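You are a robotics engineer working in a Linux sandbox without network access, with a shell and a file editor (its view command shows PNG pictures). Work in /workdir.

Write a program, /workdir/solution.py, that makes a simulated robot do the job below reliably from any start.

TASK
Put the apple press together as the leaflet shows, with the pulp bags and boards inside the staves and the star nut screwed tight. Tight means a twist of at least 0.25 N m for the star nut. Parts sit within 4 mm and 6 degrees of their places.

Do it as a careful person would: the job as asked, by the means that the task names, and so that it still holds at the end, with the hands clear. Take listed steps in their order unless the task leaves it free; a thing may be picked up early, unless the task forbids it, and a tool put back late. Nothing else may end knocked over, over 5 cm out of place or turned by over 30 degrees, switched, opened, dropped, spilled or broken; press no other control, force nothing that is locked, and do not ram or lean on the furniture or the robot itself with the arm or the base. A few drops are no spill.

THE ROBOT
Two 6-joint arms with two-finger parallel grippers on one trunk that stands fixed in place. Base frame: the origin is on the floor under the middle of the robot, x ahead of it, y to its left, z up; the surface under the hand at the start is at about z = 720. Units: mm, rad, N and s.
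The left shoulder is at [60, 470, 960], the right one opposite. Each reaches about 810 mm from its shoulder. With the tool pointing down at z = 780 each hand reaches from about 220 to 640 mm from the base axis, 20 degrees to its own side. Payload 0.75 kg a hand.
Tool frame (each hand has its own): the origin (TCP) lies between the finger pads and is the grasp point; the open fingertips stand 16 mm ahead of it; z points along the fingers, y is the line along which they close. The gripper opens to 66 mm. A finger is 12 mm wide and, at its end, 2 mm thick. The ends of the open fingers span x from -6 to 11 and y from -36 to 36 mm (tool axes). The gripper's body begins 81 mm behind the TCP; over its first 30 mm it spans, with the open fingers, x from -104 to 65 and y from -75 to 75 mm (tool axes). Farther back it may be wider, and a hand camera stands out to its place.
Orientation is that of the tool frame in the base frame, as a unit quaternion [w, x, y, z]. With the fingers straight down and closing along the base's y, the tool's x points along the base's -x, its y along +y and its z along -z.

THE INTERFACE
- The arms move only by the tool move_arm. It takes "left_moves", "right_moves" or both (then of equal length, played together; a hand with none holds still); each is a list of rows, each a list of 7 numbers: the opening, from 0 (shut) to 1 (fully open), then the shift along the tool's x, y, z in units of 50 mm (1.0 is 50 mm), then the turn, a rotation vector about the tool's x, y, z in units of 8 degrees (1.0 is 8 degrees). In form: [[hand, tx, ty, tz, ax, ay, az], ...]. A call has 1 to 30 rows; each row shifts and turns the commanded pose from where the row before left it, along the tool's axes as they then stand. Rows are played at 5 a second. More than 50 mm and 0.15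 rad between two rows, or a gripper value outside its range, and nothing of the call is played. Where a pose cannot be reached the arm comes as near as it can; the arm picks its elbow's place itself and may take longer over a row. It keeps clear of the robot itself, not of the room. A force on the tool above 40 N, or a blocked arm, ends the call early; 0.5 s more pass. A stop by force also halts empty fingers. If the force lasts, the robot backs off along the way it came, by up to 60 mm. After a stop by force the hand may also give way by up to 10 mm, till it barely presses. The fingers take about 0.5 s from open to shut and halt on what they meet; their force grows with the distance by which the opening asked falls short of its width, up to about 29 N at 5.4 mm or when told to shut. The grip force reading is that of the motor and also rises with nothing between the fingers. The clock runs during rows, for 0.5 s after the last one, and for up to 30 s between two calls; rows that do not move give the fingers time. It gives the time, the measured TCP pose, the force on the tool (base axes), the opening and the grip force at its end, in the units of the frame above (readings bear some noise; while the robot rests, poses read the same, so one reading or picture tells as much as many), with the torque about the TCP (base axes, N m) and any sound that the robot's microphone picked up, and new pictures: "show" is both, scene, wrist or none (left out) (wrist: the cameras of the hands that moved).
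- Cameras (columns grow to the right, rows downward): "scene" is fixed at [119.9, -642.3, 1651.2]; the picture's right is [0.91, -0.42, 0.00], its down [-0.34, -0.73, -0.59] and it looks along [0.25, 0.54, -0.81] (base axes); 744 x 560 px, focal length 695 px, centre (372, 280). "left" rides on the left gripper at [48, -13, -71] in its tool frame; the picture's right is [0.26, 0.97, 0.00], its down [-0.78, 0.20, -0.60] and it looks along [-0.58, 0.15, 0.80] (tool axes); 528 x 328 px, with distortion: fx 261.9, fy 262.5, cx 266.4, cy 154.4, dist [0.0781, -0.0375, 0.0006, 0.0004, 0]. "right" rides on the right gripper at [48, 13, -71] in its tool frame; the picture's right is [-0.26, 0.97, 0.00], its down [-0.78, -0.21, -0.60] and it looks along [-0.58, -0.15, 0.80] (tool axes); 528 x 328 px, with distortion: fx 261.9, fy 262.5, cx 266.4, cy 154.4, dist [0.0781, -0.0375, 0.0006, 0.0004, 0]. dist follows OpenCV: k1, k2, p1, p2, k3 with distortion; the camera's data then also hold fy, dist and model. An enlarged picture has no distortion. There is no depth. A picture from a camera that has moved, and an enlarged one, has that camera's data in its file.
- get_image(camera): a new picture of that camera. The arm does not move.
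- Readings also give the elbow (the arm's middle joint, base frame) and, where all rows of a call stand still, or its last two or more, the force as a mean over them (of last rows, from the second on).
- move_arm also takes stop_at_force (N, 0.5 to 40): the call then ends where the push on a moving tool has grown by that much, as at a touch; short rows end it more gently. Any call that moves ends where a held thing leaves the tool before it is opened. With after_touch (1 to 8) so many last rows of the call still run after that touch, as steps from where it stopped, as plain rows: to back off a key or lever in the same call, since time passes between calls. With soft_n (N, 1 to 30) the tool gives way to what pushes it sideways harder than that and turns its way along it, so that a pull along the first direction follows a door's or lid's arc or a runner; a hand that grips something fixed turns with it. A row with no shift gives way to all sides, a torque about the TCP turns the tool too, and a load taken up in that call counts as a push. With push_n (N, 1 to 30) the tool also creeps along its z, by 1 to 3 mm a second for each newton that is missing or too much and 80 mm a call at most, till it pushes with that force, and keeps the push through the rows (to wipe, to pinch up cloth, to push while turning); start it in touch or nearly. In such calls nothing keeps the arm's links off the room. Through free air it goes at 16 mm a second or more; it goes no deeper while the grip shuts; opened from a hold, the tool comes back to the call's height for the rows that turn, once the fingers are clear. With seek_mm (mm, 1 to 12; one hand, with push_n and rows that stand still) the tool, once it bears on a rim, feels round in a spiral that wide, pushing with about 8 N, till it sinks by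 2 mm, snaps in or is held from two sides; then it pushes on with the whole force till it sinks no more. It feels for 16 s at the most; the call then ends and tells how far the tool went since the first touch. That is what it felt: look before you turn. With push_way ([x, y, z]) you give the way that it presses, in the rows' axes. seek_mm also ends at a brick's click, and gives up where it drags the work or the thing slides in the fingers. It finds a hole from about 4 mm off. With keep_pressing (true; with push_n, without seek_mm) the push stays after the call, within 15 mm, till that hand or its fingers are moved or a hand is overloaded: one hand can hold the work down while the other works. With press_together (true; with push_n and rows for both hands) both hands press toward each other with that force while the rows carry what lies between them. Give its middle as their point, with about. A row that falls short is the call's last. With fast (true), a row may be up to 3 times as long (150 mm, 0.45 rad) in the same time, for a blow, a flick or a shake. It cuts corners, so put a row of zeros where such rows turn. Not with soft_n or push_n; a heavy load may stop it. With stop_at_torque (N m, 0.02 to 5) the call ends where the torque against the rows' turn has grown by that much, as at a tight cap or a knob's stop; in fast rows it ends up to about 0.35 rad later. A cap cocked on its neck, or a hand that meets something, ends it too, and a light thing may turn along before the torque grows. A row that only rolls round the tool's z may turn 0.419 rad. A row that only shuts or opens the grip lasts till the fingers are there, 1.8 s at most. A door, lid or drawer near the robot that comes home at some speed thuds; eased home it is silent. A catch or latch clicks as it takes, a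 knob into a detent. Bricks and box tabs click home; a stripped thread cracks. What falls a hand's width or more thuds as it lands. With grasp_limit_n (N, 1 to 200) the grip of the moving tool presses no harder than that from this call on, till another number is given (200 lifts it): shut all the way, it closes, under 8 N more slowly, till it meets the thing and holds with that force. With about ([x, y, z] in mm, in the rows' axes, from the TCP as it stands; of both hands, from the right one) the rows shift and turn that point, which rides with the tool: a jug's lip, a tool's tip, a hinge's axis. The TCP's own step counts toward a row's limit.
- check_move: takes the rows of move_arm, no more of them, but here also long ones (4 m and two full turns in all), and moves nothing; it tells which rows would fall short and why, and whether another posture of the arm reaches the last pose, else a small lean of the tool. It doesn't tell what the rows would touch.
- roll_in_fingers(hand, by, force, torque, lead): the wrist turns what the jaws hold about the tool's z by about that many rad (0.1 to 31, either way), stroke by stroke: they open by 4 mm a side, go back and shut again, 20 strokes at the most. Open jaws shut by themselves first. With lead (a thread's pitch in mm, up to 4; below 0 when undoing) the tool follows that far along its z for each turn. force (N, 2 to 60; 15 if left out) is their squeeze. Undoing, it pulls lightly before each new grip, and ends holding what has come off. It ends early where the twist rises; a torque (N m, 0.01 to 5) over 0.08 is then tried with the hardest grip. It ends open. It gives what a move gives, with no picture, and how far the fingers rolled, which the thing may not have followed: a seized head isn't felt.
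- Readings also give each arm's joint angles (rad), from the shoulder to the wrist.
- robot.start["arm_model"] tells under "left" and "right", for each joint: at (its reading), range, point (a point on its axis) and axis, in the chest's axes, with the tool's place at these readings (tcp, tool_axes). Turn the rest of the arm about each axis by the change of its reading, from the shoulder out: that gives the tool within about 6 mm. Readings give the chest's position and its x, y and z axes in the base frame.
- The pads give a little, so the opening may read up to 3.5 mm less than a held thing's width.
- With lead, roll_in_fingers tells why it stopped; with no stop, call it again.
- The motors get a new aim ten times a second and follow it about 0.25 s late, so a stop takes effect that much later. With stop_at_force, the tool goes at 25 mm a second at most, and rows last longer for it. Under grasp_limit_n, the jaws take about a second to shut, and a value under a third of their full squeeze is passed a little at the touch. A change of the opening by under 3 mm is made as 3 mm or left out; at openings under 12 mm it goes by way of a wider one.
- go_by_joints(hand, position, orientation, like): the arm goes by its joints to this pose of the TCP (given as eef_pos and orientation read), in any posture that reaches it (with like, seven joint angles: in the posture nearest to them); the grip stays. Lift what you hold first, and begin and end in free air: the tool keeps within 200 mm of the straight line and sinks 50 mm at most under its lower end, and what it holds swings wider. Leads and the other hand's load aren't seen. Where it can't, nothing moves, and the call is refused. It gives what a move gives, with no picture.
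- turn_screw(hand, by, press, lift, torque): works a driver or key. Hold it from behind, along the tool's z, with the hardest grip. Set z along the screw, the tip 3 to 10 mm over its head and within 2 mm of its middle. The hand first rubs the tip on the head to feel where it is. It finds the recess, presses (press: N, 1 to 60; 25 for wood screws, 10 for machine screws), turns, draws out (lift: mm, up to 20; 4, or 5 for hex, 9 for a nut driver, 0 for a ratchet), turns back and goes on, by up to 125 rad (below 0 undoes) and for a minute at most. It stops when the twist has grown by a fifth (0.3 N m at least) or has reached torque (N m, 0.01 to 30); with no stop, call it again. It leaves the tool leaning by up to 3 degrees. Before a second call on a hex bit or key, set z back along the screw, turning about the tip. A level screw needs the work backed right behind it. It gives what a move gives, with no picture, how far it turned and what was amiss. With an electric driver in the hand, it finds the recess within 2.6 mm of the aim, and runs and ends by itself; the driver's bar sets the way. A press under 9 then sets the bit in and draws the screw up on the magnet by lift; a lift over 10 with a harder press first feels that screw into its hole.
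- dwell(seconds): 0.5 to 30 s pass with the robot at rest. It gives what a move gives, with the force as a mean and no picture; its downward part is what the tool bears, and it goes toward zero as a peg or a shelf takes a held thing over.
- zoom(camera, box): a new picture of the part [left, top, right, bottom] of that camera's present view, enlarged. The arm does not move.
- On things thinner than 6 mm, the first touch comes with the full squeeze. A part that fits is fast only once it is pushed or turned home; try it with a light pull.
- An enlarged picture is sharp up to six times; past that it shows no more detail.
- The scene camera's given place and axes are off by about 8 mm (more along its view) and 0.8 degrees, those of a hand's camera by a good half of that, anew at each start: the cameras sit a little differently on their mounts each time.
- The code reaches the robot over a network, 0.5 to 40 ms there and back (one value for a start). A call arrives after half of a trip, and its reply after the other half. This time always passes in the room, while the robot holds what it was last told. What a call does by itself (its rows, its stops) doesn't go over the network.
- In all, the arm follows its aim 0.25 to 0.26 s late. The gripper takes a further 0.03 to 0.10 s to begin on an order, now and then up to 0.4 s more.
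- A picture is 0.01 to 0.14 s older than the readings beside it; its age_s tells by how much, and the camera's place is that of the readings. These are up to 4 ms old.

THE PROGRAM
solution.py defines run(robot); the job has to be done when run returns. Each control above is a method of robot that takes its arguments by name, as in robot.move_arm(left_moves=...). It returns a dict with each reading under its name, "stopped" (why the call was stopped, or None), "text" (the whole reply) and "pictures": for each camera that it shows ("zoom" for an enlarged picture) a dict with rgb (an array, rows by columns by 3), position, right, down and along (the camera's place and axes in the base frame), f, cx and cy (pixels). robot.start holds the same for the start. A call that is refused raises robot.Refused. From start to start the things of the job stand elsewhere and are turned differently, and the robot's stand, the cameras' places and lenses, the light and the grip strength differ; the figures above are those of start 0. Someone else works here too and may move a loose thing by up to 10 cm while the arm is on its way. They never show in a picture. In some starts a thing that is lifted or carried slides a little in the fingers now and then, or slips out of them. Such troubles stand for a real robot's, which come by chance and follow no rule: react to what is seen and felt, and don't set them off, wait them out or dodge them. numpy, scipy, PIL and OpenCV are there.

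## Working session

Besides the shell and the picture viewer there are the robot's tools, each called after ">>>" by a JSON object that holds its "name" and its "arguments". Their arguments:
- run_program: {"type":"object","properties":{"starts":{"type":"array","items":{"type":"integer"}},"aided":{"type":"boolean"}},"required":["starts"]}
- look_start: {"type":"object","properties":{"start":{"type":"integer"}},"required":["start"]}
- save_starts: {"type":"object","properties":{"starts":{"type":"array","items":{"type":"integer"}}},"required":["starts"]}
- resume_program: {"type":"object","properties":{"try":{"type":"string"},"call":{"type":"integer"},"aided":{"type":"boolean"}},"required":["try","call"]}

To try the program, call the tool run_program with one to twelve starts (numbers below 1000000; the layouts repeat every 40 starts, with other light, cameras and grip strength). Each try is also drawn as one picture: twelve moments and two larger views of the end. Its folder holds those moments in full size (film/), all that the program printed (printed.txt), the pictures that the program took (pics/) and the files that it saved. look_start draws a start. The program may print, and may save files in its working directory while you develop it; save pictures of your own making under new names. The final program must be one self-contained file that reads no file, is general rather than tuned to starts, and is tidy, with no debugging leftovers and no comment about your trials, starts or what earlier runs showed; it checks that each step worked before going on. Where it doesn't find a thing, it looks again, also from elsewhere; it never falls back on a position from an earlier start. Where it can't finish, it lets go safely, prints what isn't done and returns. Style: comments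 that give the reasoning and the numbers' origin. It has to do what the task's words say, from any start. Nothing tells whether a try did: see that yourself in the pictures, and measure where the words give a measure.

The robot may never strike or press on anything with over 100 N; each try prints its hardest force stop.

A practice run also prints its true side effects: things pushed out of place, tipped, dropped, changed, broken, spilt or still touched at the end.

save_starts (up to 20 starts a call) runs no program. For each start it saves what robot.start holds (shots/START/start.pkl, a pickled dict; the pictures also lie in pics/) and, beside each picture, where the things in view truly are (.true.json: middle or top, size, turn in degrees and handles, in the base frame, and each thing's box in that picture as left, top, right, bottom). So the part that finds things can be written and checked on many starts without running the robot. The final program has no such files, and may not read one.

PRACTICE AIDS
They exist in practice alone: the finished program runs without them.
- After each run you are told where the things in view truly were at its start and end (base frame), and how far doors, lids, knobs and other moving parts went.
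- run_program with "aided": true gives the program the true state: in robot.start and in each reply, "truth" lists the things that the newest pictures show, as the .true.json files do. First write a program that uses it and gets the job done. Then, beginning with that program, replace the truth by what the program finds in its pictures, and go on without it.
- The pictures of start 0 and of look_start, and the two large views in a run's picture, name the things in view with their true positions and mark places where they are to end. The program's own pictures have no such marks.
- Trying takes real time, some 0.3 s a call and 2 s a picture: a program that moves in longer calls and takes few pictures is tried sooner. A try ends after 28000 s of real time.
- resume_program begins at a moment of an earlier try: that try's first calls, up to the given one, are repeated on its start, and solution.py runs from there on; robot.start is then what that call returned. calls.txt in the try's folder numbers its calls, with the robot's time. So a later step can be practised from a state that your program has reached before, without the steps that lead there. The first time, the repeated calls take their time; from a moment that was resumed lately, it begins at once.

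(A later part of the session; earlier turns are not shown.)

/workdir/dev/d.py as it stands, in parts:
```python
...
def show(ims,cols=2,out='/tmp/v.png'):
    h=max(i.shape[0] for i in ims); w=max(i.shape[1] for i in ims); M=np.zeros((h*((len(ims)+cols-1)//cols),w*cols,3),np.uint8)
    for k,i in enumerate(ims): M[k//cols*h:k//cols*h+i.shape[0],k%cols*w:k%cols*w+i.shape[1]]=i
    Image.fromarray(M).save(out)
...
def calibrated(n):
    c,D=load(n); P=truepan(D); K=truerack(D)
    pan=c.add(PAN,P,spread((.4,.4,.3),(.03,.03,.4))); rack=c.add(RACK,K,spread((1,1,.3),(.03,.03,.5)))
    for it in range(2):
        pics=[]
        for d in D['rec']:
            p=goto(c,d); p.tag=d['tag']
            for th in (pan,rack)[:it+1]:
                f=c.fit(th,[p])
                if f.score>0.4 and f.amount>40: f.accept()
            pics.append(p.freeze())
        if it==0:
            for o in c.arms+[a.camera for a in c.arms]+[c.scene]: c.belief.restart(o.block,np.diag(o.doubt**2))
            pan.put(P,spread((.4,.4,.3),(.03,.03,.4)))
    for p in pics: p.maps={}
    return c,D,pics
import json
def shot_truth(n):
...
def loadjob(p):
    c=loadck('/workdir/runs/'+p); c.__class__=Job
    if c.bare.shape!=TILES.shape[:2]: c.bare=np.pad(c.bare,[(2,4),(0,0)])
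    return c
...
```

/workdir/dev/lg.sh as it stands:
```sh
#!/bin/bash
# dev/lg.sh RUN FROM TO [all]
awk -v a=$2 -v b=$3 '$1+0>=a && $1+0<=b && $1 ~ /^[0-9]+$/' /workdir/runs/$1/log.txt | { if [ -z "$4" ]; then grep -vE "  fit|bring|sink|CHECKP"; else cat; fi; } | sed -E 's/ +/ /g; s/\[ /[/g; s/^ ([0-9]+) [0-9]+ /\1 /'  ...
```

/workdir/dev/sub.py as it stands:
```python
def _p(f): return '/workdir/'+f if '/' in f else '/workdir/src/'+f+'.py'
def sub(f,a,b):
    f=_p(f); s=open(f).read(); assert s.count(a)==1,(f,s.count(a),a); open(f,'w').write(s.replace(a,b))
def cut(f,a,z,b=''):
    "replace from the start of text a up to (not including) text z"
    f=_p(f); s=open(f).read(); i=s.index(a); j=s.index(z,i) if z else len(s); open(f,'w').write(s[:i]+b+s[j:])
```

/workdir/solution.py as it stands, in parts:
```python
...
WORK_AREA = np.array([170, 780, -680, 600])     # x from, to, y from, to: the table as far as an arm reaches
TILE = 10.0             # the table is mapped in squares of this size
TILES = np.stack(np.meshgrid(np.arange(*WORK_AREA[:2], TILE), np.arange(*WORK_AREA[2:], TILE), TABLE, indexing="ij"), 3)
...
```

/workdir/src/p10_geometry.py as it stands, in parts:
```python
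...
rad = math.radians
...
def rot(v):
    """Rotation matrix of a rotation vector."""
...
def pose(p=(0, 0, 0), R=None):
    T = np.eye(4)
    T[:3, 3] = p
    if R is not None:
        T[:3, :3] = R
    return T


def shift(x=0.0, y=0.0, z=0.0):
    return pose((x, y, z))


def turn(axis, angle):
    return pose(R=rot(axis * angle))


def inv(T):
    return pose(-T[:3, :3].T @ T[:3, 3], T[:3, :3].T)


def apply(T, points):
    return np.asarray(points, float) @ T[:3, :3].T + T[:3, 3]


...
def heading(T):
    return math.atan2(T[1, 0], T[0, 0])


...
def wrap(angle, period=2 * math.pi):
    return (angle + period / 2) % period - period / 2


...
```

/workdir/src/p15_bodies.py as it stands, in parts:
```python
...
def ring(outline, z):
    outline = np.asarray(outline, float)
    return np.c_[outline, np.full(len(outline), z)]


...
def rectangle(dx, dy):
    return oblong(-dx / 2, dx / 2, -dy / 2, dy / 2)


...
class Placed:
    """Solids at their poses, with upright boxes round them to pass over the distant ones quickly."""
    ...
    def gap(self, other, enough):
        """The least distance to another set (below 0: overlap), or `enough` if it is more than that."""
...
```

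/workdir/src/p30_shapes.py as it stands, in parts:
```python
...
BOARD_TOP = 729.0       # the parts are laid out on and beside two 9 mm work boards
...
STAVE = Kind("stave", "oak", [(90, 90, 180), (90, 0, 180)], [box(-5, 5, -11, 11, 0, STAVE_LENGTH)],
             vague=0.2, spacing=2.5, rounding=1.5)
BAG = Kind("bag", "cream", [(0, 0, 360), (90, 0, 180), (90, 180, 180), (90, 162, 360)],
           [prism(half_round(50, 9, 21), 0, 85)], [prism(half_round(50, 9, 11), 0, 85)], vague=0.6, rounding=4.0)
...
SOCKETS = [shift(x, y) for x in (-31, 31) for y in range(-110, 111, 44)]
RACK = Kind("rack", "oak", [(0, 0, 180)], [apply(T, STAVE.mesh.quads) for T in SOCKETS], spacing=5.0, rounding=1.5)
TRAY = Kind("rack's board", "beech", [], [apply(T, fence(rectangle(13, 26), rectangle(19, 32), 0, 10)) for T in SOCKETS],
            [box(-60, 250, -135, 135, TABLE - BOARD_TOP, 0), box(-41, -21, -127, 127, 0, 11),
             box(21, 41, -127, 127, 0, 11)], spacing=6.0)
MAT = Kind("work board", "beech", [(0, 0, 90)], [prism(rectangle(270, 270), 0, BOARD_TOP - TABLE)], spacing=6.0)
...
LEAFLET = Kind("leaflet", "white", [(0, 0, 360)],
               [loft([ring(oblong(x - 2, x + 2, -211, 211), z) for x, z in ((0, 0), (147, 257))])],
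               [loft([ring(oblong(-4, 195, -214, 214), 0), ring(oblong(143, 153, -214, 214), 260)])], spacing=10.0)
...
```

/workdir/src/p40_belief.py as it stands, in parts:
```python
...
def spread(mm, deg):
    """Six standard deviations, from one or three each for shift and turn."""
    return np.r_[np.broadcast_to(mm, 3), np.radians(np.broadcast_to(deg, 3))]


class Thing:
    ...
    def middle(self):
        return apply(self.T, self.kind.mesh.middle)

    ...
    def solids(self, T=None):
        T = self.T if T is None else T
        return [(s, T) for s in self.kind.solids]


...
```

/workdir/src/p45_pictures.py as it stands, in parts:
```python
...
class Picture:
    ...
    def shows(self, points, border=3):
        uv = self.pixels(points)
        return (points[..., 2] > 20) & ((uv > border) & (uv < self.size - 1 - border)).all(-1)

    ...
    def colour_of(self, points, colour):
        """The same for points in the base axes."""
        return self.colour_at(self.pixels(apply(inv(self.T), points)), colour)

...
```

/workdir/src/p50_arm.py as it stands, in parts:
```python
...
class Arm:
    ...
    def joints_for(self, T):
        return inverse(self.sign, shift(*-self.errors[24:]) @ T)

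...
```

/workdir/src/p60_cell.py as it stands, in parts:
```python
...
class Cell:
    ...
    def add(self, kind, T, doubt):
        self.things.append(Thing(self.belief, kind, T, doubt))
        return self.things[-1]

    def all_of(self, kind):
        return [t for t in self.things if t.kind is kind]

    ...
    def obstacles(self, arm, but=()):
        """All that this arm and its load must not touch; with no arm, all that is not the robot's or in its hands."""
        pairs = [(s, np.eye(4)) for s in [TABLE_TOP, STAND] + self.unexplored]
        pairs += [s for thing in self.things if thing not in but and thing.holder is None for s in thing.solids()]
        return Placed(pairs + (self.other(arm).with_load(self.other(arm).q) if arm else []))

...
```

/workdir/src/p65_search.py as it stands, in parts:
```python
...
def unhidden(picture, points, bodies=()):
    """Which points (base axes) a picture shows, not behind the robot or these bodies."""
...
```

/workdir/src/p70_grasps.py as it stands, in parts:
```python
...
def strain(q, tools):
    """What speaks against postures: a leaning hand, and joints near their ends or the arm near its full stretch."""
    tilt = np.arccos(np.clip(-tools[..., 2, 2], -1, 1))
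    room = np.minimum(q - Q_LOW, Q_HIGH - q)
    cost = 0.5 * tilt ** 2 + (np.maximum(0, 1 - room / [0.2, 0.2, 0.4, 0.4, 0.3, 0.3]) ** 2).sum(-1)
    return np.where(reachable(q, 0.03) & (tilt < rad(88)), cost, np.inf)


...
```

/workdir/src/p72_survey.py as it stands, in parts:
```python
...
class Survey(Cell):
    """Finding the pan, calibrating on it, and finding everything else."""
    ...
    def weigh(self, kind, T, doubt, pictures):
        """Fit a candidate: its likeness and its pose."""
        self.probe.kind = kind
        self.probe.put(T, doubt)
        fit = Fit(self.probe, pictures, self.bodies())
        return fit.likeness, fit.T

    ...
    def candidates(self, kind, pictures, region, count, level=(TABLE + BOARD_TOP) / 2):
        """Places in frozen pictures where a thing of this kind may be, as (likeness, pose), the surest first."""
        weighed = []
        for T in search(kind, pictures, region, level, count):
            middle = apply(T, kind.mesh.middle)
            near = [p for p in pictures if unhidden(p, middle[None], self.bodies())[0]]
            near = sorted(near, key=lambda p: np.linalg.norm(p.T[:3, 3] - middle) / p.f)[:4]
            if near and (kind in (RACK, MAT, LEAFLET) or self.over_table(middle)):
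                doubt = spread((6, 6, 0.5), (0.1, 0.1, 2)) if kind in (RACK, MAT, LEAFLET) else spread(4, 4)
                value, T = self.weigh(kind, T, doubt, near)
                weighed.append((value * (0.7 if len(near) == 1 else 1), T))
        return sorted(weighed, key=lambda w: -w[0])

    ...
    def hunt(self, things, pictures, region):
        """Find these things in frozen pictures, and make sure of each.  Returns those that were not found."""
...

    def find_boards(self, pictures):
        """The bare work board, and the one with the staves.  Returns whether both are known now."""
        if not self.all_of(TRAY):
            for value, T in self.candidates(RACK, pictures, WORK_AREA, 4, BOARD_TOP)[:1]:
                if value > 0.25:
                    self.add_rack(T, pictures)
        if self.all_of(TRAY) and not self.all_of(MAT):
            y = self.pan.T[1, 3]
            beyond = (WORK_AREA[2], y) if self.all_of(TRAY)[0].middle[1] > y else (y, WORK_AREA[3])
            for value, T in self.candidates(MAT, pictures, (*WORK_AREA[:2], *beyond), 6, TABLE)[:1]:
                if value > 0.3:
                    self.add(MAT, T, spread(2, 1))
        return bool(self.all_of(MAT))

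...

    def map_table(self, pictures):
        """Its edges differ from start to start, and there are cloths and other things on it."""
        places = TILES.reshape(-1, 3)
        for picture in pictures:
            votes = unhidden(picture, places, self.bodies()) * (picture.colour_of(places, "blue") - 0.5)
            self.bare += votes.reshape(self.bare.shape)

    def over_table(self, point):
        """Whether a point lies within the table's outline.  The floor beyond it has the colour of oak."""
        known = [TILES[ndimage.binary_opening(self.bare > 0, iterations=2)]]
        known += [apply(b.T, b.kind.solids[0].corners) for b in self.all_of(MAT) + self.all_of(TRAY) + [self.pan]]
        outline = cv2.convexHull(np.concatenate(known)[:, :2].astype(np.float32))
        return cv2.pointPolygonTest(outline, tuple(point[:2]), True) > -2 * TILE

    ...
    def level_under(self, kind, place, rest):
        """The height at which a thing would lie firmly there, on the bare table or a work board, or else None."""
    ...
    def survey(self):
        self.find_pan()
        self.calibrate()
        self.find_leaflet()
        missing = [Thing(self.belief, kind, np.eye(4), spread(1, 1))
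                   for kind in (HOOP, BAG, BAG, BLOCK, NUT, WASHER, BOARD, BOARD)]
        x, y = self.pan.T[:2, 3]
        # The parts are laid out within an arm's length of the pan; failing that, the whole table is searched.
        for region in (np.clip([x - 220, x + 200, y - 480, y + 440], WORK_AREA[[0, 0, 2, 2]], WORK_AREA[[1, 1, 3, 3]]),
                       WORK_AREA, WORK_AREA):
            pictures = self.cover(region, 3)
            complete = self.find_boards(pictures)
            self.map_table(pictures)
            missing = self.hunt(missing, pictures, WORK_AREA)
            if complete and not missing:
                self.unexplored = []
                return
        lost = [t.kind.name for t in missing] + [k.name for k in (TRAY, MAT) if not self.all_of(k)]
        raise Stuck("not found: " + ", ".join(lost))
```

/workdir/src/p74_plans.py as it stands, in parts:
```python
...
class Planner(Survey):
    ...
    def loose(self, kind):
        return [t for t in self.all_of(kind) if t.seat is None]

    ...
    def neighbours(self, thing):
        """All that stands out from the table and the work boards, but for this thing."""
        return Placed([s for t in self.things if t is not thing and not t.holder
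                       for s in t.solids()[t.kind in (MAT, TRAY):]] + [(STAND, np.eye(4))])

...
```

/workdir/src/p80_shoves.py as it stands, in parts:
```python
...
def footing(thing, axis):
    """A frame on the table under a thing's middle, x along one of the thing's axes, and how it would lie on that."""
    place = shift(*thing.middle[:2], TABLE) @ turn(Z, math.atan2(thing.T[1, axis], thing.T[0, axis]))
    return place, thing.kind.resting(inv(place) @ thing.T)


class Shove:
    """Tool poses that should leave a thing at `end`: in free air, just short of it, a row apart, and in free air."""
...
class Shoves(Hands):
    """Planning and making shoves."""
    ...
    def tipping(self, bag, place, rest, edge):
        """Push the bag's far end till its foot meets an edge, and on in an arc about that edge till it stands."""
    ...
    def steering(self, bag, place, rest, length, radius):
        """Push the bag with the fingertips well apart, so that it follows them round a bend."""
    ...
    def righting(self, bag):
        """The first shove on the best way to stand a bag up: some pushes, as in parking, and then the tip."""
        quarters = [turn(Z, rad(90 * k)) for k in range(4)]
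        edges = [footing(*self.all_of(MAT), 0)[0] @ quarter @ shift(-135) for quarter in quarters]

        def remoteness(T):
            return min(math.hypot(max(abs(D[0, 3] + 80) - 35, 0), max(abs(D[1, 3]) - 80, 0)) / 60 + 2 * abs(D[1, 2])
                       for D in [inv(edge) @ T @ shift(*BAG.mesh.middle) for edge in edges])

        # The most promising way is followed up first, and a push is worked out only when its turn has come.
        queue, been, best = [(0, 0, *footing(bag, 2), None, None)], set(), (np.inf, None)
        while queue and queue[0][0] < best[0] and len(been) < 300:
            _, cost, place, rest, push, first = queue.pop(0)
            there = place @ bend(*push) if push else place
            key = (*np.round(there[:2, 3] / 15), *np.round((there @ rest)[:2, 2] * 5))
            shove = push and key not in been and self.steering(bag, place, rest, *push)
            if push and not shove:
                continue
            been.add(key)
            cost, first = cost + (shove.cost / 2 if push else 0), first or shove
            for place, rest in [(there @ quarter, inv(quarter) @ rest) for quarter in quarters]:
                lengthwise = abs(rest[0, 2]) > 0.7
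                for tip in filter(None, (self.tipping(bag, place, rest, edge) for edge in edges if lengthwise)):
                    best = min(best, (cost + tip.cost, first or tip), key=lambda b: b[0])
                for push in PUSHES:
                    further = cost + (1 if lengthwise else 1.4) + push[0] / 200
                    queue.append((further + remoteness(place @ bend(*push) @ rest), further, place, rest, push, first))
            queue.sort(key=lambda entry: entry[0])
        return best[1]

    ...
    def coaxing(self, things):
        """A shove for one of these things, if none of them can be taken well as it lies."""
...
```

View /tmp/v.png

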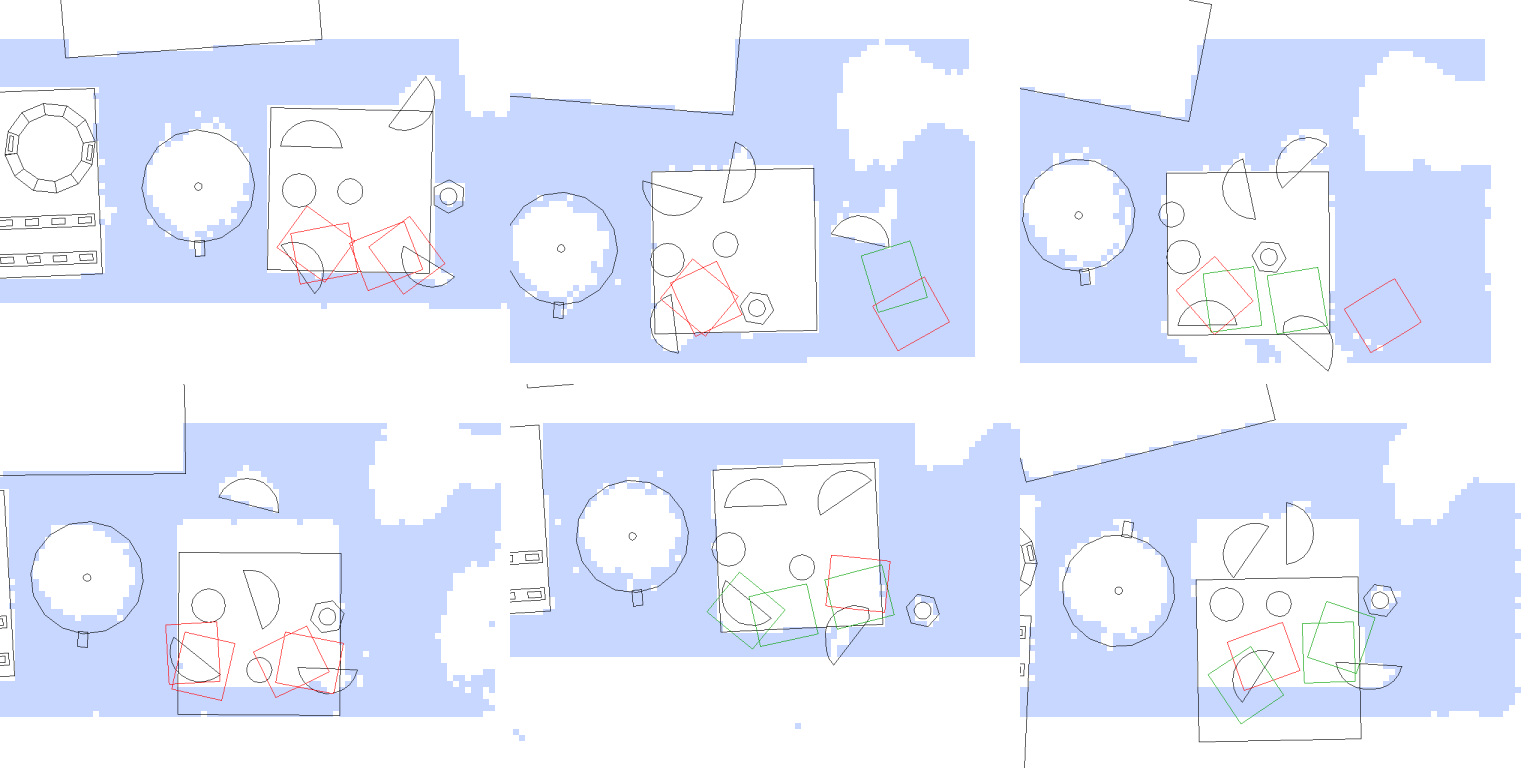

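```bash
cd /workdir && grep -E "candidates (work|rack|leaf)" runs/04[23]_*/log.txt | sed -E 's/ +/ /g; s#runs/##; s#/log.txt##; s/ l[0-9]+//g' | cut -c1-150; sed -n '/^class Fit/,$p' src/p45_pictures.py
```

```text
042_start15: 38 71 candidates leaflet 0.67 (689,-113) | 0.26 (862,-141) | 0.20 (705,-226) | 0.19 (743,91)
042_start15: 68 0 candidates rack 0.44 (296,184) | 0.43 (293,272) | 0.17 (231,269) | 0.16 (231,184)
042_start15: 68 0 candidates work board 0.81 (376,-310) | 0.50 (286,-312) | 0.43 (203,-312) | 0.38 (496,-306) | 0.00 (466,-142)
042_start6: 38 73 candidates leaflet 0.60 (904,50) | 0.35 (912,-59) | 0.15 (980,211) | 0.09 (764,42)
042_start6: 72 0 candidates rack 0.50 (508,349) | 0.41 (503,393) | 0.36 (513,306) | 0.20 (504,443)
042_start6: 72 0 candidates work board 0.67 (574,-209) | 0.37 (525,-207) | 0.30 (250,-9) | 0.24 (647,-212) | 0.14 (254,-468)
042_start7: 39 74 candidates leaflet 0.62 (813,47) | 0.20 (875,-34) | 0.10 (839,351) | 0.06 (966,-221)
042_start7: 71 0 candidates rack 0.59 (408,326) | 0.52 (408,282) | 0.48 (408,370) | 0.27 (470,281)
042_start7: 71 0 candidates work board 0.71 (483,-219) | 0.44 (422,-220) | 0.41 (651,-214) | 0.24 (286,-226) | 0.14 (365,-623)
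043_start0: 39 76 candidates leaflet 0.69 (731,-126) | 0.29 (824,-275) | 0.27 (818,-162) | 0.26 (914,-136)
043_start0: 71 0 candidates rack 0.50 (360,230) | 0.40 (358,274) | 0.26 (364,99) | 0.09 (318,240)
043_start0: 71 0 candidates work board 0.42 (376,-308) | 0.29 (296,-311) | 0.26 (650,-300) | 0.20 (503,-310) | 0.18 (598,-253)
043_start12: 39 77 candidates leaflet 0.53 (796,-147) | 0.27 (795,65) | 0.22 (866,-243) | 0.11 (906,-318)
043_start12: 69 0 candidates rack 0.49 (398,138) | 0.48 (399,94) | 0.14 (260,-77) | 0.11 (439,98)
043_start12: 69 0 candidates work board 0.68 (482,-414) | 0.57 (428,-413) | 0.27 (288,-407) | 0.26 (652,-422) | 0.15 (480,-453)
043_start14: 38 70 candidates leaflet 0.62 (763,-29) | 0.30 (836,-33) | 0.22 (898,-202) | 0.21 (740,79)
043_start14: 74 0 candidates rack 0.60 (360,289) | 0.51 (361,333) | 0.49 (358,245) | 0.19 (378,379)
043_start14: 74 0 candidates work board 0.37 (341,-261) | 0.35 (601,-261) | 0.20 (472,-259) | 0.17 (547,-259) | 0.08 (347,-338)
043_start17: 38 67 candidates leaflet 0.64 (704,5) | 0.34 (867,-18) | 0.28 (722,115) | 0.12 (849,300)
043_start17: 70 0 candidates rack 0.56 (310,347) | 0.44 (311,391) | 0.30 (688,596) | 0.11 (272,299)
043_start17: 70 0 candidates work board 0.47 (382,-204) | 0.43 (334,-207) | 0.29 (478,-203) | 0.18 (554,-336) | 0.07 (379,-139)
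043_start18: 39 80 candidates leaflet 0.46 (888,-66) | 0.21 (855,139) | 0.15 (977,-254) | 0.11 (1005,35)
043_start18: 73 0 candidates rack 0.51 (474,241) | 0.45 (476,197) | 0.24 (483,109) | 0.04 (180,266)
043_start18: 73 0 candidates work board 0.57 (528,-310) | 0.34 (702,-307) | 0.22 (208,-50) | 0.22 (458,-313) | 0.22 (197,-569)
043_start2: 38 66 candidates leaflet 0.87 (715,84) | 0.35 (881,67) | 0.31 (855,-56) | 0.23 (828,296)
043_start2: 70 0 candidates rack 0.52 (302,328) | 0.42 (302,284) | 0.38 (302,373) | 0.09 (349,337)
043_start2: 70 0 candidates work board 0.49 (378,-210) | 0.42 (330,-211) | 0.14 (306,-325) | 0.13 (628,-250) | 0.13 (376,-137)
043_start3: 39 72 candidates leaflet 0.47 (726,76) | 0.21 (901,98) | 0.19 (726,-84) | 0.10 (948,-50)
043_start3: 71 0 candidates rack 0.53 (365,284) | 0.33 (359,372) | 0.10 (343,213) | 0.08 (290,207)
043_start3: 71 0 candidates work board 0.28 (390,-261) | 0.09 (290,-291) | 0.06 (469,-223) | 0.03 (387,-143) | 0.03 (430,-301)
043_start3: 152 0 candidates work board 0.36 (383,-263) | 0.21 (283,-633) | 0.19 (269,-340) | 0.12 (360,-636) | 0.11 (298,-253)
043_start4: 36 64 candidates leaflet 0.69 (749,-107) | 0.23 (890,-290) | 0.20 (800,-232) | 0.19 (847,-149)
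043_start4: 62 0 candidates rack 0.50 (345,136) | 0.41 (347,180) | 0.15 (266,-16) | 0.10 (209,8)
043_start4: 62 0 candidates work board 0.41 (379,-410) | 0.37 (249,-411) | 0.29 (661,-404) | 0.25 (485,-410) | 0.15 (417,-286)
043_start5: 38 66 candidates leaflet 0.61 (647,-153) | 0.20 (684,-243) | 0.15 (664,51) | 0.09 (800,134)
043_start5: 66 0 candidates rack 0.55 (254,173) | 0.42 (249,85) | 0.38 (258,260) | 0.12 (213,228)
043_start5: 66 0 candidates work board 0.62 (322,-363) | 0.41 (502,-363) | 0.09 (271,-224) | 0.06 (264,-311) | 0.03 (265,-485)
043_start9: 39 72 candidates leaflet 0.50 (761,60) | 0.25 (932,67) | 0.12 (785,-62) | 0.10 (909,416)
043_start9: 69 0 candidates rack 0.56 (349,378) | 0.44 (348,422) | 0.27 (286,377) | 0.13 (343,339)
043_start9: 69 0 candidates work board 0.74 (433,-159) | 0.47 (382,-160) | 0.26 (305,-161) | 0.25 (569,-152) | 0.19 (654,-142)
class Fit:
    """A thing's pose fitted to the edges in some pictures.  Nothing is believed until accept()."""

    def __init__(self, thing, pictures, others, seed=0):
        self.thing, self.pictures, self.others = thing, pictures, others
        self.mesh, self.start, belief = thing.kind.mesh, thing.T, thing.belief
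        back = adjoint(inv(self.start))
        n = 7 * len(pictures)
        # Seven quantities for each picture: the thing's error as seen from that camera, and the lens's.
        vague = np.r_[spread(thing.kind.vague, thing.kind.vague / 2), 1e-4]
        self.A, self.noise = np.zeros((n, len(belief.P))), np.diag(np.tile(vague ** 2, len(pictures)))
        for k, picture in enumerate(pictures):
            rows = slice(7 * k, 7 * k + 6)
            self.A[rows] = back @ thing.twist()
            if picture.frozen is None:
                self.A[rows] -= back @ picture.camera.twist()
                self.A[7 * k + 6, picture.camera.block.stop - 1] = 1
            else:
                B = adjoint(inv(self.start) @ picture.T)
                self.noise[rows, rows] += B @ np.diag(FROZEN_DOUBT ** 2) @ B.T
        self.prior = self.A @ belief.P @ self.A.T + self.noise
        self.root = np.linalg.cholesky(self.prior + 1e-12 * np.eye(n))
        self.random = np.random.default_rng(seed)
        self.score = self.amount = self.colour = self.surprise = 0.0
        self.delta, self.H, self.b = np.zeros(n), np.zeros((n, n)), np.zeros(n)
        self.search()

    def outlines(self, delta):
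        """Each picture's outline of the thing, were its errors these."""
        out = []
        for picture, d in zip(self.pictures, delta.reshape(-1, 7)):
            outline = Outline(picture, self.mesh, moved(self.start, d), self.others + picture.robot_solids)
            outline.uv = outline.uv + outline.motion[..., 6] * d[6]
            out.append(outline)
        return out

    def search(self):
        """Try many poses that the belief allows on blurred edges, then refine the few best."""
        outlines = self.outlines(self.delta)
        if sum(o.weights.sum() for o in outlines) < 8:
            return
        swing = max(np.sqrt(np.square(o.across @ self.root[7 * k:7 * k + 7]).sum(1).mean())
                    for k, o in enumerate(outlines) if len(o.uv))
        starts = [np.zeros(len(self.delta))]
        if swing > 1.5:
            starts = self.likely_poses(outlines, swing)
        best = max((self.refine(self.root @ z) for z in starts), key=lambda r: r[0])
        _, self.delta, self.H, self.b, self.score, self.colour, self.amount = best
        self.surprise = np.linalg.norm(np.linalg.solve(self.root, self.delta))

    def likely_poses(self, outlines, swing):
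        blur = 2 if swing < 7 else 4 if swing < 20 else 7
        slopes = np.concatenate([o.across @ self.root[7 * k:7 * k + 7] for k, o in enumerate(outlines)])
        strength, axes = np.linalg.eigh(slopes.T @ slopes / len(slopes))
        strength, axes = np.sqrt(strength[strength > 0.1]), axes[:, strength > 0.1]     # px for one deviation

        def merit(w, blur):
            total = 0
            for k, (picture, o) in enumerate(zip(self.pictures, outlines)):
                some = slice(None, None, len(o.uv) // 160 + 1)
                motion = (o.motion[some] @ self.root[7 * k:7 * k + 7] @ axes).astype(np.float32)
                shifts = np.swapaxes(motion @ w.T.astype(np.float32), 1, 2)
                uv, within = (a[some, None].astype(np.float32) + shifts for a in (o.uv, o.within))
                found = (picture.edges_at(uv, direction_bins(o.normals[some])[:, None], blur)
                         + 0.3 * picture.colour_at(within, self.thing.kind.colour))
                total = total + o.weights[some] @ found * some.step
            return total / sum(o.weights.sum() for o in outlines) - 0.004 * np.square(w).sum(1)

        def distinct(w, value, count, px):
            kept = []
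            for i in np.argsort(-value)[:300]:
                if len(kept) < count and all(np.linalg.norm((w[i] - k) * strength) > px for k in kept):
                    kept.append(w[i])
            return np.array(kept)

        w = self.random.normal(size=(3000, len(strength))) * np.linspace(0, 2.5, 3000)[:, None] ** 0.5
        w = distinct(w, merit(w, blur), 8, 1.5 * blur)
        for step, blur in ((1.0 * blur, blur), (0.6 * blur, blur), (0.6 * blur, min(blur, 4)), (1.5, 2), (0.8, 2)):
            tries = w[:, None] + self.random.normal(size=(len(w), 60, w.shape[1])) * np.minimum(
                step / strength / 1.5, 0.7) * np.linspace(0, 1.5, 60)[:, None]
            value = merit(tries.reshape(-1, w.shape[1]), blur).reshape(len(w), 60)
            w, value = tries[np.arange(len(w)), value.argmax(1)], value.max(1)
        good = value > value.max() - 0.1
        return list(distinct(w[good], value[good], 3, 2.5) @ axes.T)

    def refine(self, delta):
        """Pull the outline onto the nearest edges, with a narrowing sense of what is near."""
        n = len(delta)
        for widths in ((3.0, 2.4, 2.0, 1.6), (1.6, 1.2, 1.0, 0.9, 0.9)):
            outlines, base = self.outlines(delta), delta
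            found = [p.edges_across(o.uv, o.normals, math.ceil(2.5 * widths[0])) if len(o.uv) else None
                     for p, o in zip(self.pictures, outlines)]
            for width in widths:
                H, b, matched = np.zeros((n, n)), np.zeros(n), 0.0
                for k, (o, edges) in enumerate(zip(outlines, found)):
                    if edges is not None:
                        rows = slice(7 * k, 7 * k + 7)
                        miss = edges[0] - (o.across @ (delta - base)[rows])[:, None]
                        chance = edges[1] * np.exp(-0.5 * (miss / (1.3 * width)) ** 2)
                        total = chance.sum(1) + 1e-9
                        weight = o.weights * total / (total + 0.15)
                        matched += weight.sum()
                        # Neighbouring points err alike, so each counts as a fifth.
                        weighted = o.across.T * (0.2 * weight / width ** 2)
                        H[rows, rows] = weighted @ o.across
                        b[rows] = weighted @ ((chance * miss).sum(1) / total + o.across @ delta[rows])
                delta = self.prior @ np.linalg.solve(np.eye(n) + H @ self.prior, b)
        amount = sum(o.weights.sum() for o in outlines)
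        score = matched / max(amount, 8)
        colour = sum(o.weights @ p.colour_at(o.within, self.thing.kind.colour)
                     for p, o in zip(self.pictures, outlines)) / max(amount, 8)
        unlikely = np.square(np.linalg.solve(self.root, delta)).sum()
        return score + 0.4 * colour - 0.003 * unlikely, delta, H, b, score, colour, amount

    @cached_property
    def likeness(self):
        """How surely (0 to 1) this is the thing: it has its colour, and clear edges in every direction.

        Wood grain or a board's rim can stand in for the edges of one direction, so the weaker ones count.
        """
        support, amounts = [0.0], [6.0]
        for p, o in zip(self.pictures, self.outlines(self.delta)):
            bins = direction_bins(o.normals)
            clear = np.minimum(p.edges_at(o.uv, bins, 1) / 0.6, 1)
            for k in range(BINS):
                amounts.append(o.weights[bins == k].sum() + 1e-9)
                support.append(o.weights[bins == k] @ clear[bins == k] / amounts[-1])
        order = np.argsort(support)
        share = np.diff(np.minimum(np.cumsum(np.array(amounts)[order]) / sum(amounts), 0.55), prepend=0) / 0.55
        return share @ np.array(support)[order] * min(1.0, 0.4 + 1.5 * self.colour) - 0.001 * self.surprise ** 2

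    @property
    def T(self):
        """The pose that accept() would lead to."""
        P = self.thing.belief.P
        gain = P[self.thing.block] @ self.A.T @ np.linalg.inv(np.eye(len(self.b)) + self.H @ self.prior)
        return moved(self.start, gain @ self.b)

    def accept(self):
        self.thing.belief.learn(self.A, self.noise, self.H, self.b)
```

```bash
cd /workdir && python - <<'E'
exec(open('/workdir/dev/sub.py').read())
cut('p72_survey','    def find_boards(self','    def map_table(self','''    def best_views(self, pictures, kind, T):
        return sorted(pictures, key=lambda p: -unhidden(p, apply(T, kind.mesh.points[::7])).sum())[:4]

    def find_rack(self, pictures):
        """The staves and the work board that they stand on."""
        def wooden(T):
            points = apply(T, ring(rectangle(100, 200) + [170, 0], 0))
            return np.mean([0] + [v for p in pictures for v in p.colour_of(points, "beech")[unhidden(p, points)]])

        value, T = max(self.candidates(RACK, pictures, WORK_AREA, 4, BOARD_TOP), key=lambda c: c[0], default=(0, None))
        if value > 0.25:
            # Shifted by one socket it would fit nearly as well, so those places are weighed too.
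            near = self.best_views(pictures, RACK, T)
            T = max((self.weigh(RACK, T @ shift(x, y), spread((2, 2, 0.5), (0.1, 0.1, 1)), near)
                     for x, y in ((0, 0), (0, 44), (0, -44), (62, 0), (-62, 0))), key=lambda w: w[0])[1]
            # Its board goes on for 250 mm on one side of the staves.
            T = max((T, T @ turn(Z, math.pi)), key=wooden)
            self.add(TRAY, T, spread(1, 0.5))
            for socket in SOCKETS:
                self.add(STAVE, T @ socket, spread((1.5, 1.5, 1), (1, 1, 2)))

    def square_patch(self):
        """How well (2 at best) and where the table's map shows a gap like the other work board, beyond the pan."""
        y, rack = self.pan.T[1, 3], self.all_of(TRAY)[0].T[1, 3]
        grid, found = np.moveaxis(np.mgrid[-24:25, -24:25] * TILE, 0, -1), []
        for angle in np.radians(np.arange(-44, 46, 2.0)):
            outside = np.abs(grid @ rot(Z * angle)[:2, :2]).max(2) - 135
            within, around = outside < -3, (outside > 3) & (outside < 35)
            pattern = around / around.sum() - within / within.sum()
            match = cv2.filter2D(np.sign(self.bare), -1, pattern, borderType=cv2.BORDER_CONSTANT)
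            match *= (TILES[..., 1] - y) * (y - rack) > 0
            found.append((match.max(), pose(TILES.reshape(-1, 3)[match.argmax()]) @ turn(Z, angle)))
        return max(found, key=lambda f: f[0])

    def find_mat(self, pictures):
        """Its edges are easily mixed up with its grain, so they only refine what the map shows."""
        value, T = self.square_patch()
        if value > 1.1:
            near = self.best_views(pictures, MAT, T)
            self.add(MAT, self.weigh(MAT, T, spread((4, 4, 0.3), (0.1, 0.1, 1.5)), near)[1], spread(2, 1))

''')
sub('p72_survey','''            complete = self.find_boards(pictures)
            self.map_table(pictures)
            missing = self.hunt(missing, pictures, WORK_AREA)
            if complete and not missing:
''','''            if not self.all_of(TRAY):
                self.find_rack(pictures)
            self.map_table(pictures)
            if self.all_of(TRAY) and not self.all_of(MAT):
                self.find_mat(pictures)
            if self.all_of(MAT):
                missing = self.hunt(missing, pictures, WORK_AREA)
            if not missing:
''')
sub('p72_survey','''            if near and (kind in (RACK, MAT, LEAFLET) or self.over_table(middle)):
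                doubt = spread((6, 6, 0.5), (0.1, 0.1, 2)) if kind in (RACK, MAT, LEAFLET) else spread(4, 4)
''','''            if near and (kind in (RACK, LEAFLET) or self.over_table(middle)):
                doubt = spread((6, 6, 0.5), (0.1, 0.1, 2)) if kind in (RACK, LEAFLET) else spread(4, 4)
''')
E
cat > dev/mat1.py <<'E'
exec(open('/workdir/dev/d.py').read())
for ck in sorted(glob.glob('/workdir/runs/04[23]_*/')):
    f=sorted(glob.glob(ck+'ck_*.pkl'),key=lambda f:int(f.split('_')[-1][:-4]))
    if not f: continue
    c=loadjob(f[0].split('runs/')[1]); t0=time.time(); v,T=c.square_patch(); M=c.all_of(MAT)[0].T
    print(ck[-12:],'%.2f'%v,T[:2,3],(T-M)[:2,3],'%.1f'%math.degrees(wrap(heading(T)-heading(M),math.pi/2)),'%.1fs'%(time.time()-t0),'rel pan',(M-c.pan.T)[:2,3],(T-c.pan.T)[:2,3],'tray',(c.all_of(TRAY)[0].T-c.pan.T)[:2,3])
E
python dev/mat1.py
```

```text
042_start15/ 1.64 [ 380. -310.] [4.01 0.45] 0.2 0.1s rel pan [ -12.02 -277.57] [  -8.01 -277.13] tray [-93.46 261.25]
/042_start6/ 1.57 [ 570. -210.] [-4.16 -0.81] -0.2 0.1s rel pan [  50.72 -272.93] [  46.56 -273.74] tray [-16.28 284.9 ]
/042_start7/ 1.69 [ 480. -220.] [-3.13 -1.22] -0.3 0.1s rel pan [  -4.97 -287.52] [  -8.11 -288.74] tray [-79.89 256.73]
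/043_start0/ 1.70 [ 430. -310.] [54.42 -1.75] 2.3 0.1s rel pan [ -73.73 -268.4 ] [ -19.31 -270.14] tray [-89.62 270.34]
043_start12/ 1.61 [ 480. -410.] [-2.11  3.76] -0.7 0.1s rel pan [  -6.98 -253.04] [  -9.09 -249.28] tray [-91.37 297.98]
043_start14/ 1.67 [ 430. -260.] [89.1   0.67] 0.9 0.1s rel pan [-114.57 -266.39] [ -25.47 -265.72] tray [-95.95 283.19]
043_start17/ 1.75 [ 380. -200.] [-1.63  4.23] 0.9 0.1s rel pan [  -3.99 -288.74] [  -5.62 -284.51] tray [-75.6  262.94]
043_start18/ 1.80 [ 530. -310.] [ 2.05 -0.38] -0.8 0.1s rel pan [ -18.26 -275.39] [ -16.22 -275.77] tray [-72.81 274.87]
/043_start2/ 1.38 [ 390. -210.] [12.23  0.41] 1.6 0.1s rel pan [ -63.32 -282.51] [ -51.09 -282.1 ] tray [-138.97  256.14]
/043_start3/ 1.79 [ 430. -260.] [46.73  2.54] -1.7 0.1s rel pan [ -93.93 -287.53] [ -47.2  -284.98] tray [-112.12  258.95]
/043_start4/ 1.77 [ 430. -410.] [51.39  0.5 ] 1.4 0.1s rel pan [ -60.54 -272.94] [  -9.16 -272.45] tray [-94.89 273.76]
/043_start9/ 1.70 [ 430. -160.] [-3.15 -1.07] -2.2 0.1s rel pan [ -28.14 -275.36] [ -31.3  -276.43] tray [-112.71  261.28]
```

```bash
cd /workdir && python - <<'E'
exec(open('/workdir/dev/sub.py').read())
sub('p72_survey','self.weigh(MAT, T, spread((4, 4, 0.3)','self.weigh(MAT, T, spread((5, 5, 0.3)')
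sub('dev/d.py','''    return c
def planview''','''    m=c.all_of(MAT)[0]; T=c.square_patch()[1]
    if np.linalg.norm((T-m.T)[:2,3])>20: m.local=T
    return c
def planview''')
E
cat > dev/sh3.py <<'E'
exec(open('/workdir/dev/d.py').read())
rng=np.random.default_rng(1); ims=[]
import collections
why=collections.Counter()
_ol=Shoves.open_lane; _lu=Survey.level_under; _si=Shove.__init__
def ol(s,*a): r=_ol(s,*a); why['lane',bool(r)]+=1; return r
def lu(s,*a): r=_lu(s,*a); why['level',bool(r)]+=1; return r
def si(s,*a): _si(s,*a); why['shove',bool(s)]+=1
Shoves.open_lane=ol; Survey.level_under=lu; Shove.__init__=si
for n in (12,17,2,3,18,14):
    f=sorted(glob.glob(f'/workdir/runs/043_start{n}/ck_*.pkl'),key=lambda f:int(f.split('_')[-1][:-4]))
    c=loadjob(f[0].split('runs/')[1]); ex=[]
    for bag in c.loose(BAG):
        T0=bag.T; other=[b for b in c.loose(BAG) if b is not bag][0]; c.things.remove(other)
        for k in range(2):
            for _ in range(200):
                rest=BAG.rests[1+k%2][0]; place=shift(*(apply(T0,BAG.mesh.middle)[:2]+rng.normal(size=2)*40))@turn(Z,rng.uniform(0,7)); lv=c.level_under(BAG,place,rest)
                if lv and Placed(bag.solids(shift(z=lv)@place@rest)).gap(c.neighbours(bag),3)>=3: break
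            why.clear(); bag.local=shift(z=lv)@place@rest; s=c.coaxing([bag]); ex.append((bag.solids(),(0,160,0) if s else (255,0,0)))
            if not s: print(n,k,bag.middle,dict(why))
        bag.local=T0; c.things.append(other)
    ims.append(cv2.resize(planview(c,ex,ret=True)[:,450:],None,fx=.6,fy=.6,interpolation=cv2.INTER_AREA))
show(ims,3)
E
python dev/sh3.py
```

```text
12 0 [ 373.16 -473.42  749.5 ] {('level', False): 5083, ('level', True): 1892, ('lane', True): 607, ('shove', False): 308, ('lane', False): 1285, ('shove', True): 299}
12 1 [ 374.53 -507.83  749.5 ] {('level', False): 44, ('level', True): 16, ('lane', False): 9, ('lane', True): 7, ('shove', False): 7}
12 0 [ 377.82 -370.46  749.5 ] {('level', False): 5653, ('level', True): 1829, ('lane', True): 498, ('shove', True): 299, ('lane', False): 1331, ('shove', False): 199}
12 1 [ 393.03 -356.46  749.5 ] {('level', False): 4525, ('level', True): 2066, ('lane', True): 745, ('shove', False): 446, ('lane', False): 1321, ('shove', True): 299}
17 1 [ 276.86 -498.48  740.5 ] {('level', False): 48, ('level', True): 12, ('lane', False): 1, ('lane', True): 11, ('shove', False): 11}
17 0 [ 303.9  -145.02  749.5 ] {('level', False): 108, ('level', True): 68, ('lane', False): 61, ('lane', True): 7, ('shove', True): 2, ('shove', False): 5}
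17 1 [ 302.18 -156.59  749.5 ] {('level', False): 25, ('level', True): 35, ('lane', False): 31, ('lane', True): 4, ('shove', False): 4}
2 0 [ 273.94 -434.52  740.5 ] {('level', False): 42, ('level', True): 18, ('lane', True): 18, ('shove', False): 18}
2 1 [ 307.5  -154.45  749.5 ] {('level', False): 34, ('level', True): 26, ('lane', False): 24, ('lane', True): 2, ('shove', False): 2}
3 0 [ 361.86 -325.49  749.5 ] {('level', False): 28, ('level', True): 32, ('lane', False): 30, ('lane', True): 2, ('shove', False): 2}
3 1 [ 335.81 -340.55  749.5 ] {('level', False): 243, ('level', True): 163, ('lane', False): 145, ('lane', True): 19, ('shove', True): 6, ('shove', False): 12}
3 0 [335.94 -58.92 740.5 ] {('level', False): 39, ('level', True): 21, ('lane', False): 17, ('lane', True): 4, ('shove', False): 4}
3 1 [ 327.65 -154.58  749.5 ] {('level', False): 44, ('level', True): 16, ('lane', False): 16}
18 0 [ 440.77 -217.91  749.5 ] {('level', False): 353, ('level', True): 274, ('lane', False): 228, ('lane', True): 46, ('shove', True): 10, ('shove', False): 36}
14 0 [ 351.92 -325.13  749.5 ] {('level', False): 4038, ('level', True): 1143, ('lane', True): 415, ('shove', True): 299, ('lane', False): 729, ('shove', False): 121}
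14 1 [ 340.54 -330.59  749.5 ] {('level', False): 4023, ('level', True): 1105, ('lane', True): 573, ('shove', False): 279, ('shove', True): 299, ('lane', False): 533}
14 0 [ 330.62 -225.55  749.5 ] {('level', False): 4273, ('level', True): 1242, ('lane', True): 444, ('shove', True): 299, ('lane', False): 798, ('shove', False): 145}
14 1 [ 352.96 -285.41  749.5 ] {('level', False): 3847, ('level', True): 1393, ('lane', True): 636, ('shove', True): 299, ('lane', False): 757, ('shove', False): 337}
```

```bash
cd /workdir && python - <<'E'
exec(open('/workdir/dev/sub.py').read())
cut('p80_shoves','        def remoteness(T):','            _, cost, place, rest, push, first = queue.pop(0)','''        place, rest = footing(bag, 2)
        goals = [edge @ shift(-75, y) for edge in edges for y in range(-90, 91, 30)
                 if self.tipping(bag, edge @ shift(-75, y), rest, edge)]
        goals = np.reshape(goals, (-1, 4, 4))

        def remoteness(T):
            far = np.linalg.norm(goals[:, :2, 3] - apply(T, BAG.mesh.middle)[:2], axis=1)
            return np.min(np.maximum(far - 25, 0) / 35 + 2.5 * np.abs(goals[:, :3, 1] @ T[:3, 2]), initial=20)

        # The most promising way is followed up first, and a push is worked out only when its turn has come.
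        queue, been, best = [(0, 0, place, rest, None, None)], set(), (np.inf, None)
        while queue and queue[0][0] < best[0] and len(been) < 300:
''')
sub('p80_shoves','np.round(there[:2, 3] / 15), *np.round((there @ rest)[:2, 2] * 5))','np.round(there[:2, 3] / 20), *np.round((there @ rest)[:2, 2] * 4))')
E
cat > dev/sh2.py <<'E'
exec(open('/workdir/dev/d.py').read())
c=loadjob('043_start2/'+sorted(os.listdir('/workdir/runs/043_start2'),key=lambda f:int(f[3:-4]) if f[:3]=='ck_' else 1e9)[0]) if (os:=__import__('os')) else 0
bag=min(c.loose(BAG),key=lambda t:t.middle[1]); bag.local=shift(274,-434,720)@turn(Z,.5)@BAG.rests[1][0]; c.bare[:]=1
_si=Shove.__init__
def si(s,cell,thing,tools,opening,end):
    _si(s,cell,thing,tools,opening,end); arm=cell.arms[1]; o=cell.obstacles(None,but=[thing])
    for T in np.array([tools,tools@shift(*TIP)@turn(Z,math.pi)@shift(*-TIP)]):
        q=arm.joints_for(T); print(' ',q[0],q[-1],'%.1f %.2f'%(strain(q,T).max(),np.abs(np.diff(q,axis=0)).max()),[round(min(Placed(arm.solids(x,opening)[k:k+1]).gap(o,20) for x in q)) for k in range(10)])
Shove.__init__=si
p,r=footing(bag,2)
for k in range(4): a=turn(Z,rad(90*k)); print((p@a)[:2,0]); c.steering(bag,p@a,inv(a)@r,30,1e5)
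E
python dev/sh2.py;python dev/sh3.py
```

```text
[ 0.48 -0.88]
  [ 1.01  0.13  2.54 -0.62  0.85  2.59] [ 0.9   0.1   2.59 -0.7   0.8   2.55] 0.5 0.29 [20, 3, -16, 10, 20, 4, 20, 20, 20, 20]
  [ 1.03  0.15  2.53 -0.61  0.85 -0.54] [ 0.92  0.12  2.58 -0.69  0.8  -0.58] 0.2 0.29 [0, 20, -19, 2, -25, 20, 20, 20, 20, 20]
[0.88 0.48]
  [-0.27 -0.28  2.96  0.61  0.32 -1.33] [-0.11 -0.2   2.89  0.57  0.27 -1.15] inf 1.85 [-8, 11, -17, -8, 20, -32, 20, 20, 20, 20]
  [-0.3  -0.28  2.98  0.63  0.32  1.75] [-0.13 -0.2   2.9   0.61  0.27  1.93] inf 1.85 [11, -13, -22, -12, -30, 20, 20, 20, 20, 20]
[-0.48  0.88]
[-0.88 -0.48]
  [ 0.28  0.31  2.14 -0.07  0.95  2.97] [ 0.26  0.25  2.25 -0.08  0.9   2.96] inf 0.20 [11, 11, 20, 20, 20, 20, 20, 20, 20, 20]
  [ 0.28  0.33  2.12 -0.07  0.95 -0.17] [ 0.26  0.27  2.23 -0.08  0.9  -0.18] 0.0 0.20 [11, 11, 20, 20, 20, 20, 20, 20, 20, 20]
12 0 [ 373.16 -473.42  749.5 ] {('lane', False): 2626, ('lane', True): 536, ('level', False): 4845, ('level', True): 3134, ('shove', False): 231, ('shove', True): 299}
12 1 [ 374.53 -507.83  749.5 ] {('lane', False): 31, ('lane', True): 13, ('shove', True): 1, ('level', True): 16, ('level', False): 44, ('shove', False): 7}
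12 0 [ 377.82 -370.46  749.5 ] {('lane', False): 2857, ('lane', True): 550, ('level', True): 3379, ('shove', False): 245, ('level', False): 5485, ('shove', True): 299}
12 1 [ 393.03 -356.46  749.5 ] {('lane', False): 1724, ('lane', True): 908, ('shove', True): 300, ('level', True): 2604, ('shove', False): 603, ('level', False): 4723}
17 1 [ 276.86 -498.48  740.5 ] {('lane', False): 21, ('lane', True): 19, ('shove', True): 2, ('level', False): 48, ('level', True): 12, ('shove', False): 11}
17 0 [ 303.9  -145.02  749.5 ] {('lane', False): 67, ('lane', True): 9, ('shove', True): 3, ('level', True): 48, ('level', False): 68, ('shove', False): 1}
17 1 [ 302.18 -156.59  749.5 ] {('lane', False): 51, ('lane', True): 12, ('shove', True): 2, ('level', True): 35, ('shove', False): 4, ('level', False): 25}
2 0 [ 273.94 -434.52  740.5 ] {('lane', False): 18, ('lane', True): 28, ('shove', True): 6, ('level', False): 42, ('level', True): 18, ('shove', False): 18}
2 1 [ 307.5  -154.45  749.5 ] {('lane', False): 42, ('lane', True): 12, ('shove', True): 6, ('level', True): 26, ('level', False): 34, ('shove', False): 2}
3 0 [ 361.86 -325.49  749.5 ] {('lane', False): 52, ('lane', True): 8, ('shove', True): 1, ('shove', False): 8, ('level', False): 28, ('level', True): 32}
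3 1 [ 335.81 -340.55  749.5 ] {('lane', False): 101, ('lane', True): 18, ('shove', True): 4, ('shove', False): 15, ('level', True): 90, ('level', False): 143}
3 0 [335.94 -58.92 740.5 ] {('lane', False): 38, ('lane', True): 11, ('shove', True): 1, ('shove', False): 10, ('level', True): 21, ('level', False): 39}
3 1 [ 327.65 -154.58  749.5 ] {('lane', False): 39, ('lane', True): 5, ('shove', True): 1, ('shove', False): 6, ('level', True): 16, ('level', False): 44}
18 0 [ 440.77 -217.91  749.5 ] {('lane', False): 166, ('lane', True): 37, ('shove', True): 10, ('shove', False): 31, ('level', False): 224, ('level', True): 175}
14 0 [ 351.92 -325.13  749.5 ] {('lane', False): 1305, ('lane', True): 454, ('shove', True): 300, ('shove', False): 155, ('level', False): 4930, ('level', True): 1731}
14 1 [ 340.54 -330.59  749.5 ] {('lane', False): 1545, ('lane', True): 923, ('shove', True): 301, ('shove', False): 624, ('level', False): 5172, ('level', True): 2440}
14 0 [ 330.62 -225.55  749.5 ] {('lane', False): 1372, ('lane', True): 485, ('shove', True): 300, ('shove', False): 186, ('level', True): 1829, ('level', False): 4968}
14 1 [ 352.96 -285.41  749.5 ] {('lane', False): 1761, ('lane', True): 816, ('shove', True): 301, ('shove', False): 517, ('level', False): 4953, ('level', True): 2549}
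```

```bash
cd /workdir && grep -hE " take " runs/043_*/log.txt | awk '{k=int($8); n[k]++; if(!(k in lo)||$6<lo[k])lo[k]=$6; if($6>hi[k])hi[k]=$6} END{for(k in n)print k,n[k],lo[k],hi[k]}' | sort -n; grep -hE "let go of nothing" runs/043_*/log.txt | awk '{print $NF}' | sort -n | head; dev/lg.sh 043_start12 1080 1097
```

```text
7 30 7.40 7.60
10 74 8.80 9.20
22 6 20.70 21.10
37 12 38.50 39.50
39 4 40.50 40.90
40 12 39.70 40.50
41 25 41.00 41.00
42 8 40.10 42.70
44 4 42.70 42.90
49 5 48.80 49.10
56 4 53.30 54.80
0.00
0.00
0.00
65.90
65.90
65.90
65.90
66.00
66.00
66.00
1080 1354 deliver True off [-1.92 -0.59 0.98] [-0.48 0.17 -0.57]
1082 0 plan hoop0 left [435.56 388.91 741.9 ] -> station [559.34 181.83 729. ] cost 0.00 tilt 0 w 7.00 way [0. 0. 36.]
1091 1367 take True width 7.60 of 7.00
1094 1372 STOP move_arm stopped in row 8 (left hand): the held thing left the tool; the commanded pose is now the measured one
1095 1373 LOST hoop [455.75 318.08 837.37] held
1095 1373 let go of nothing, width 0.00
```

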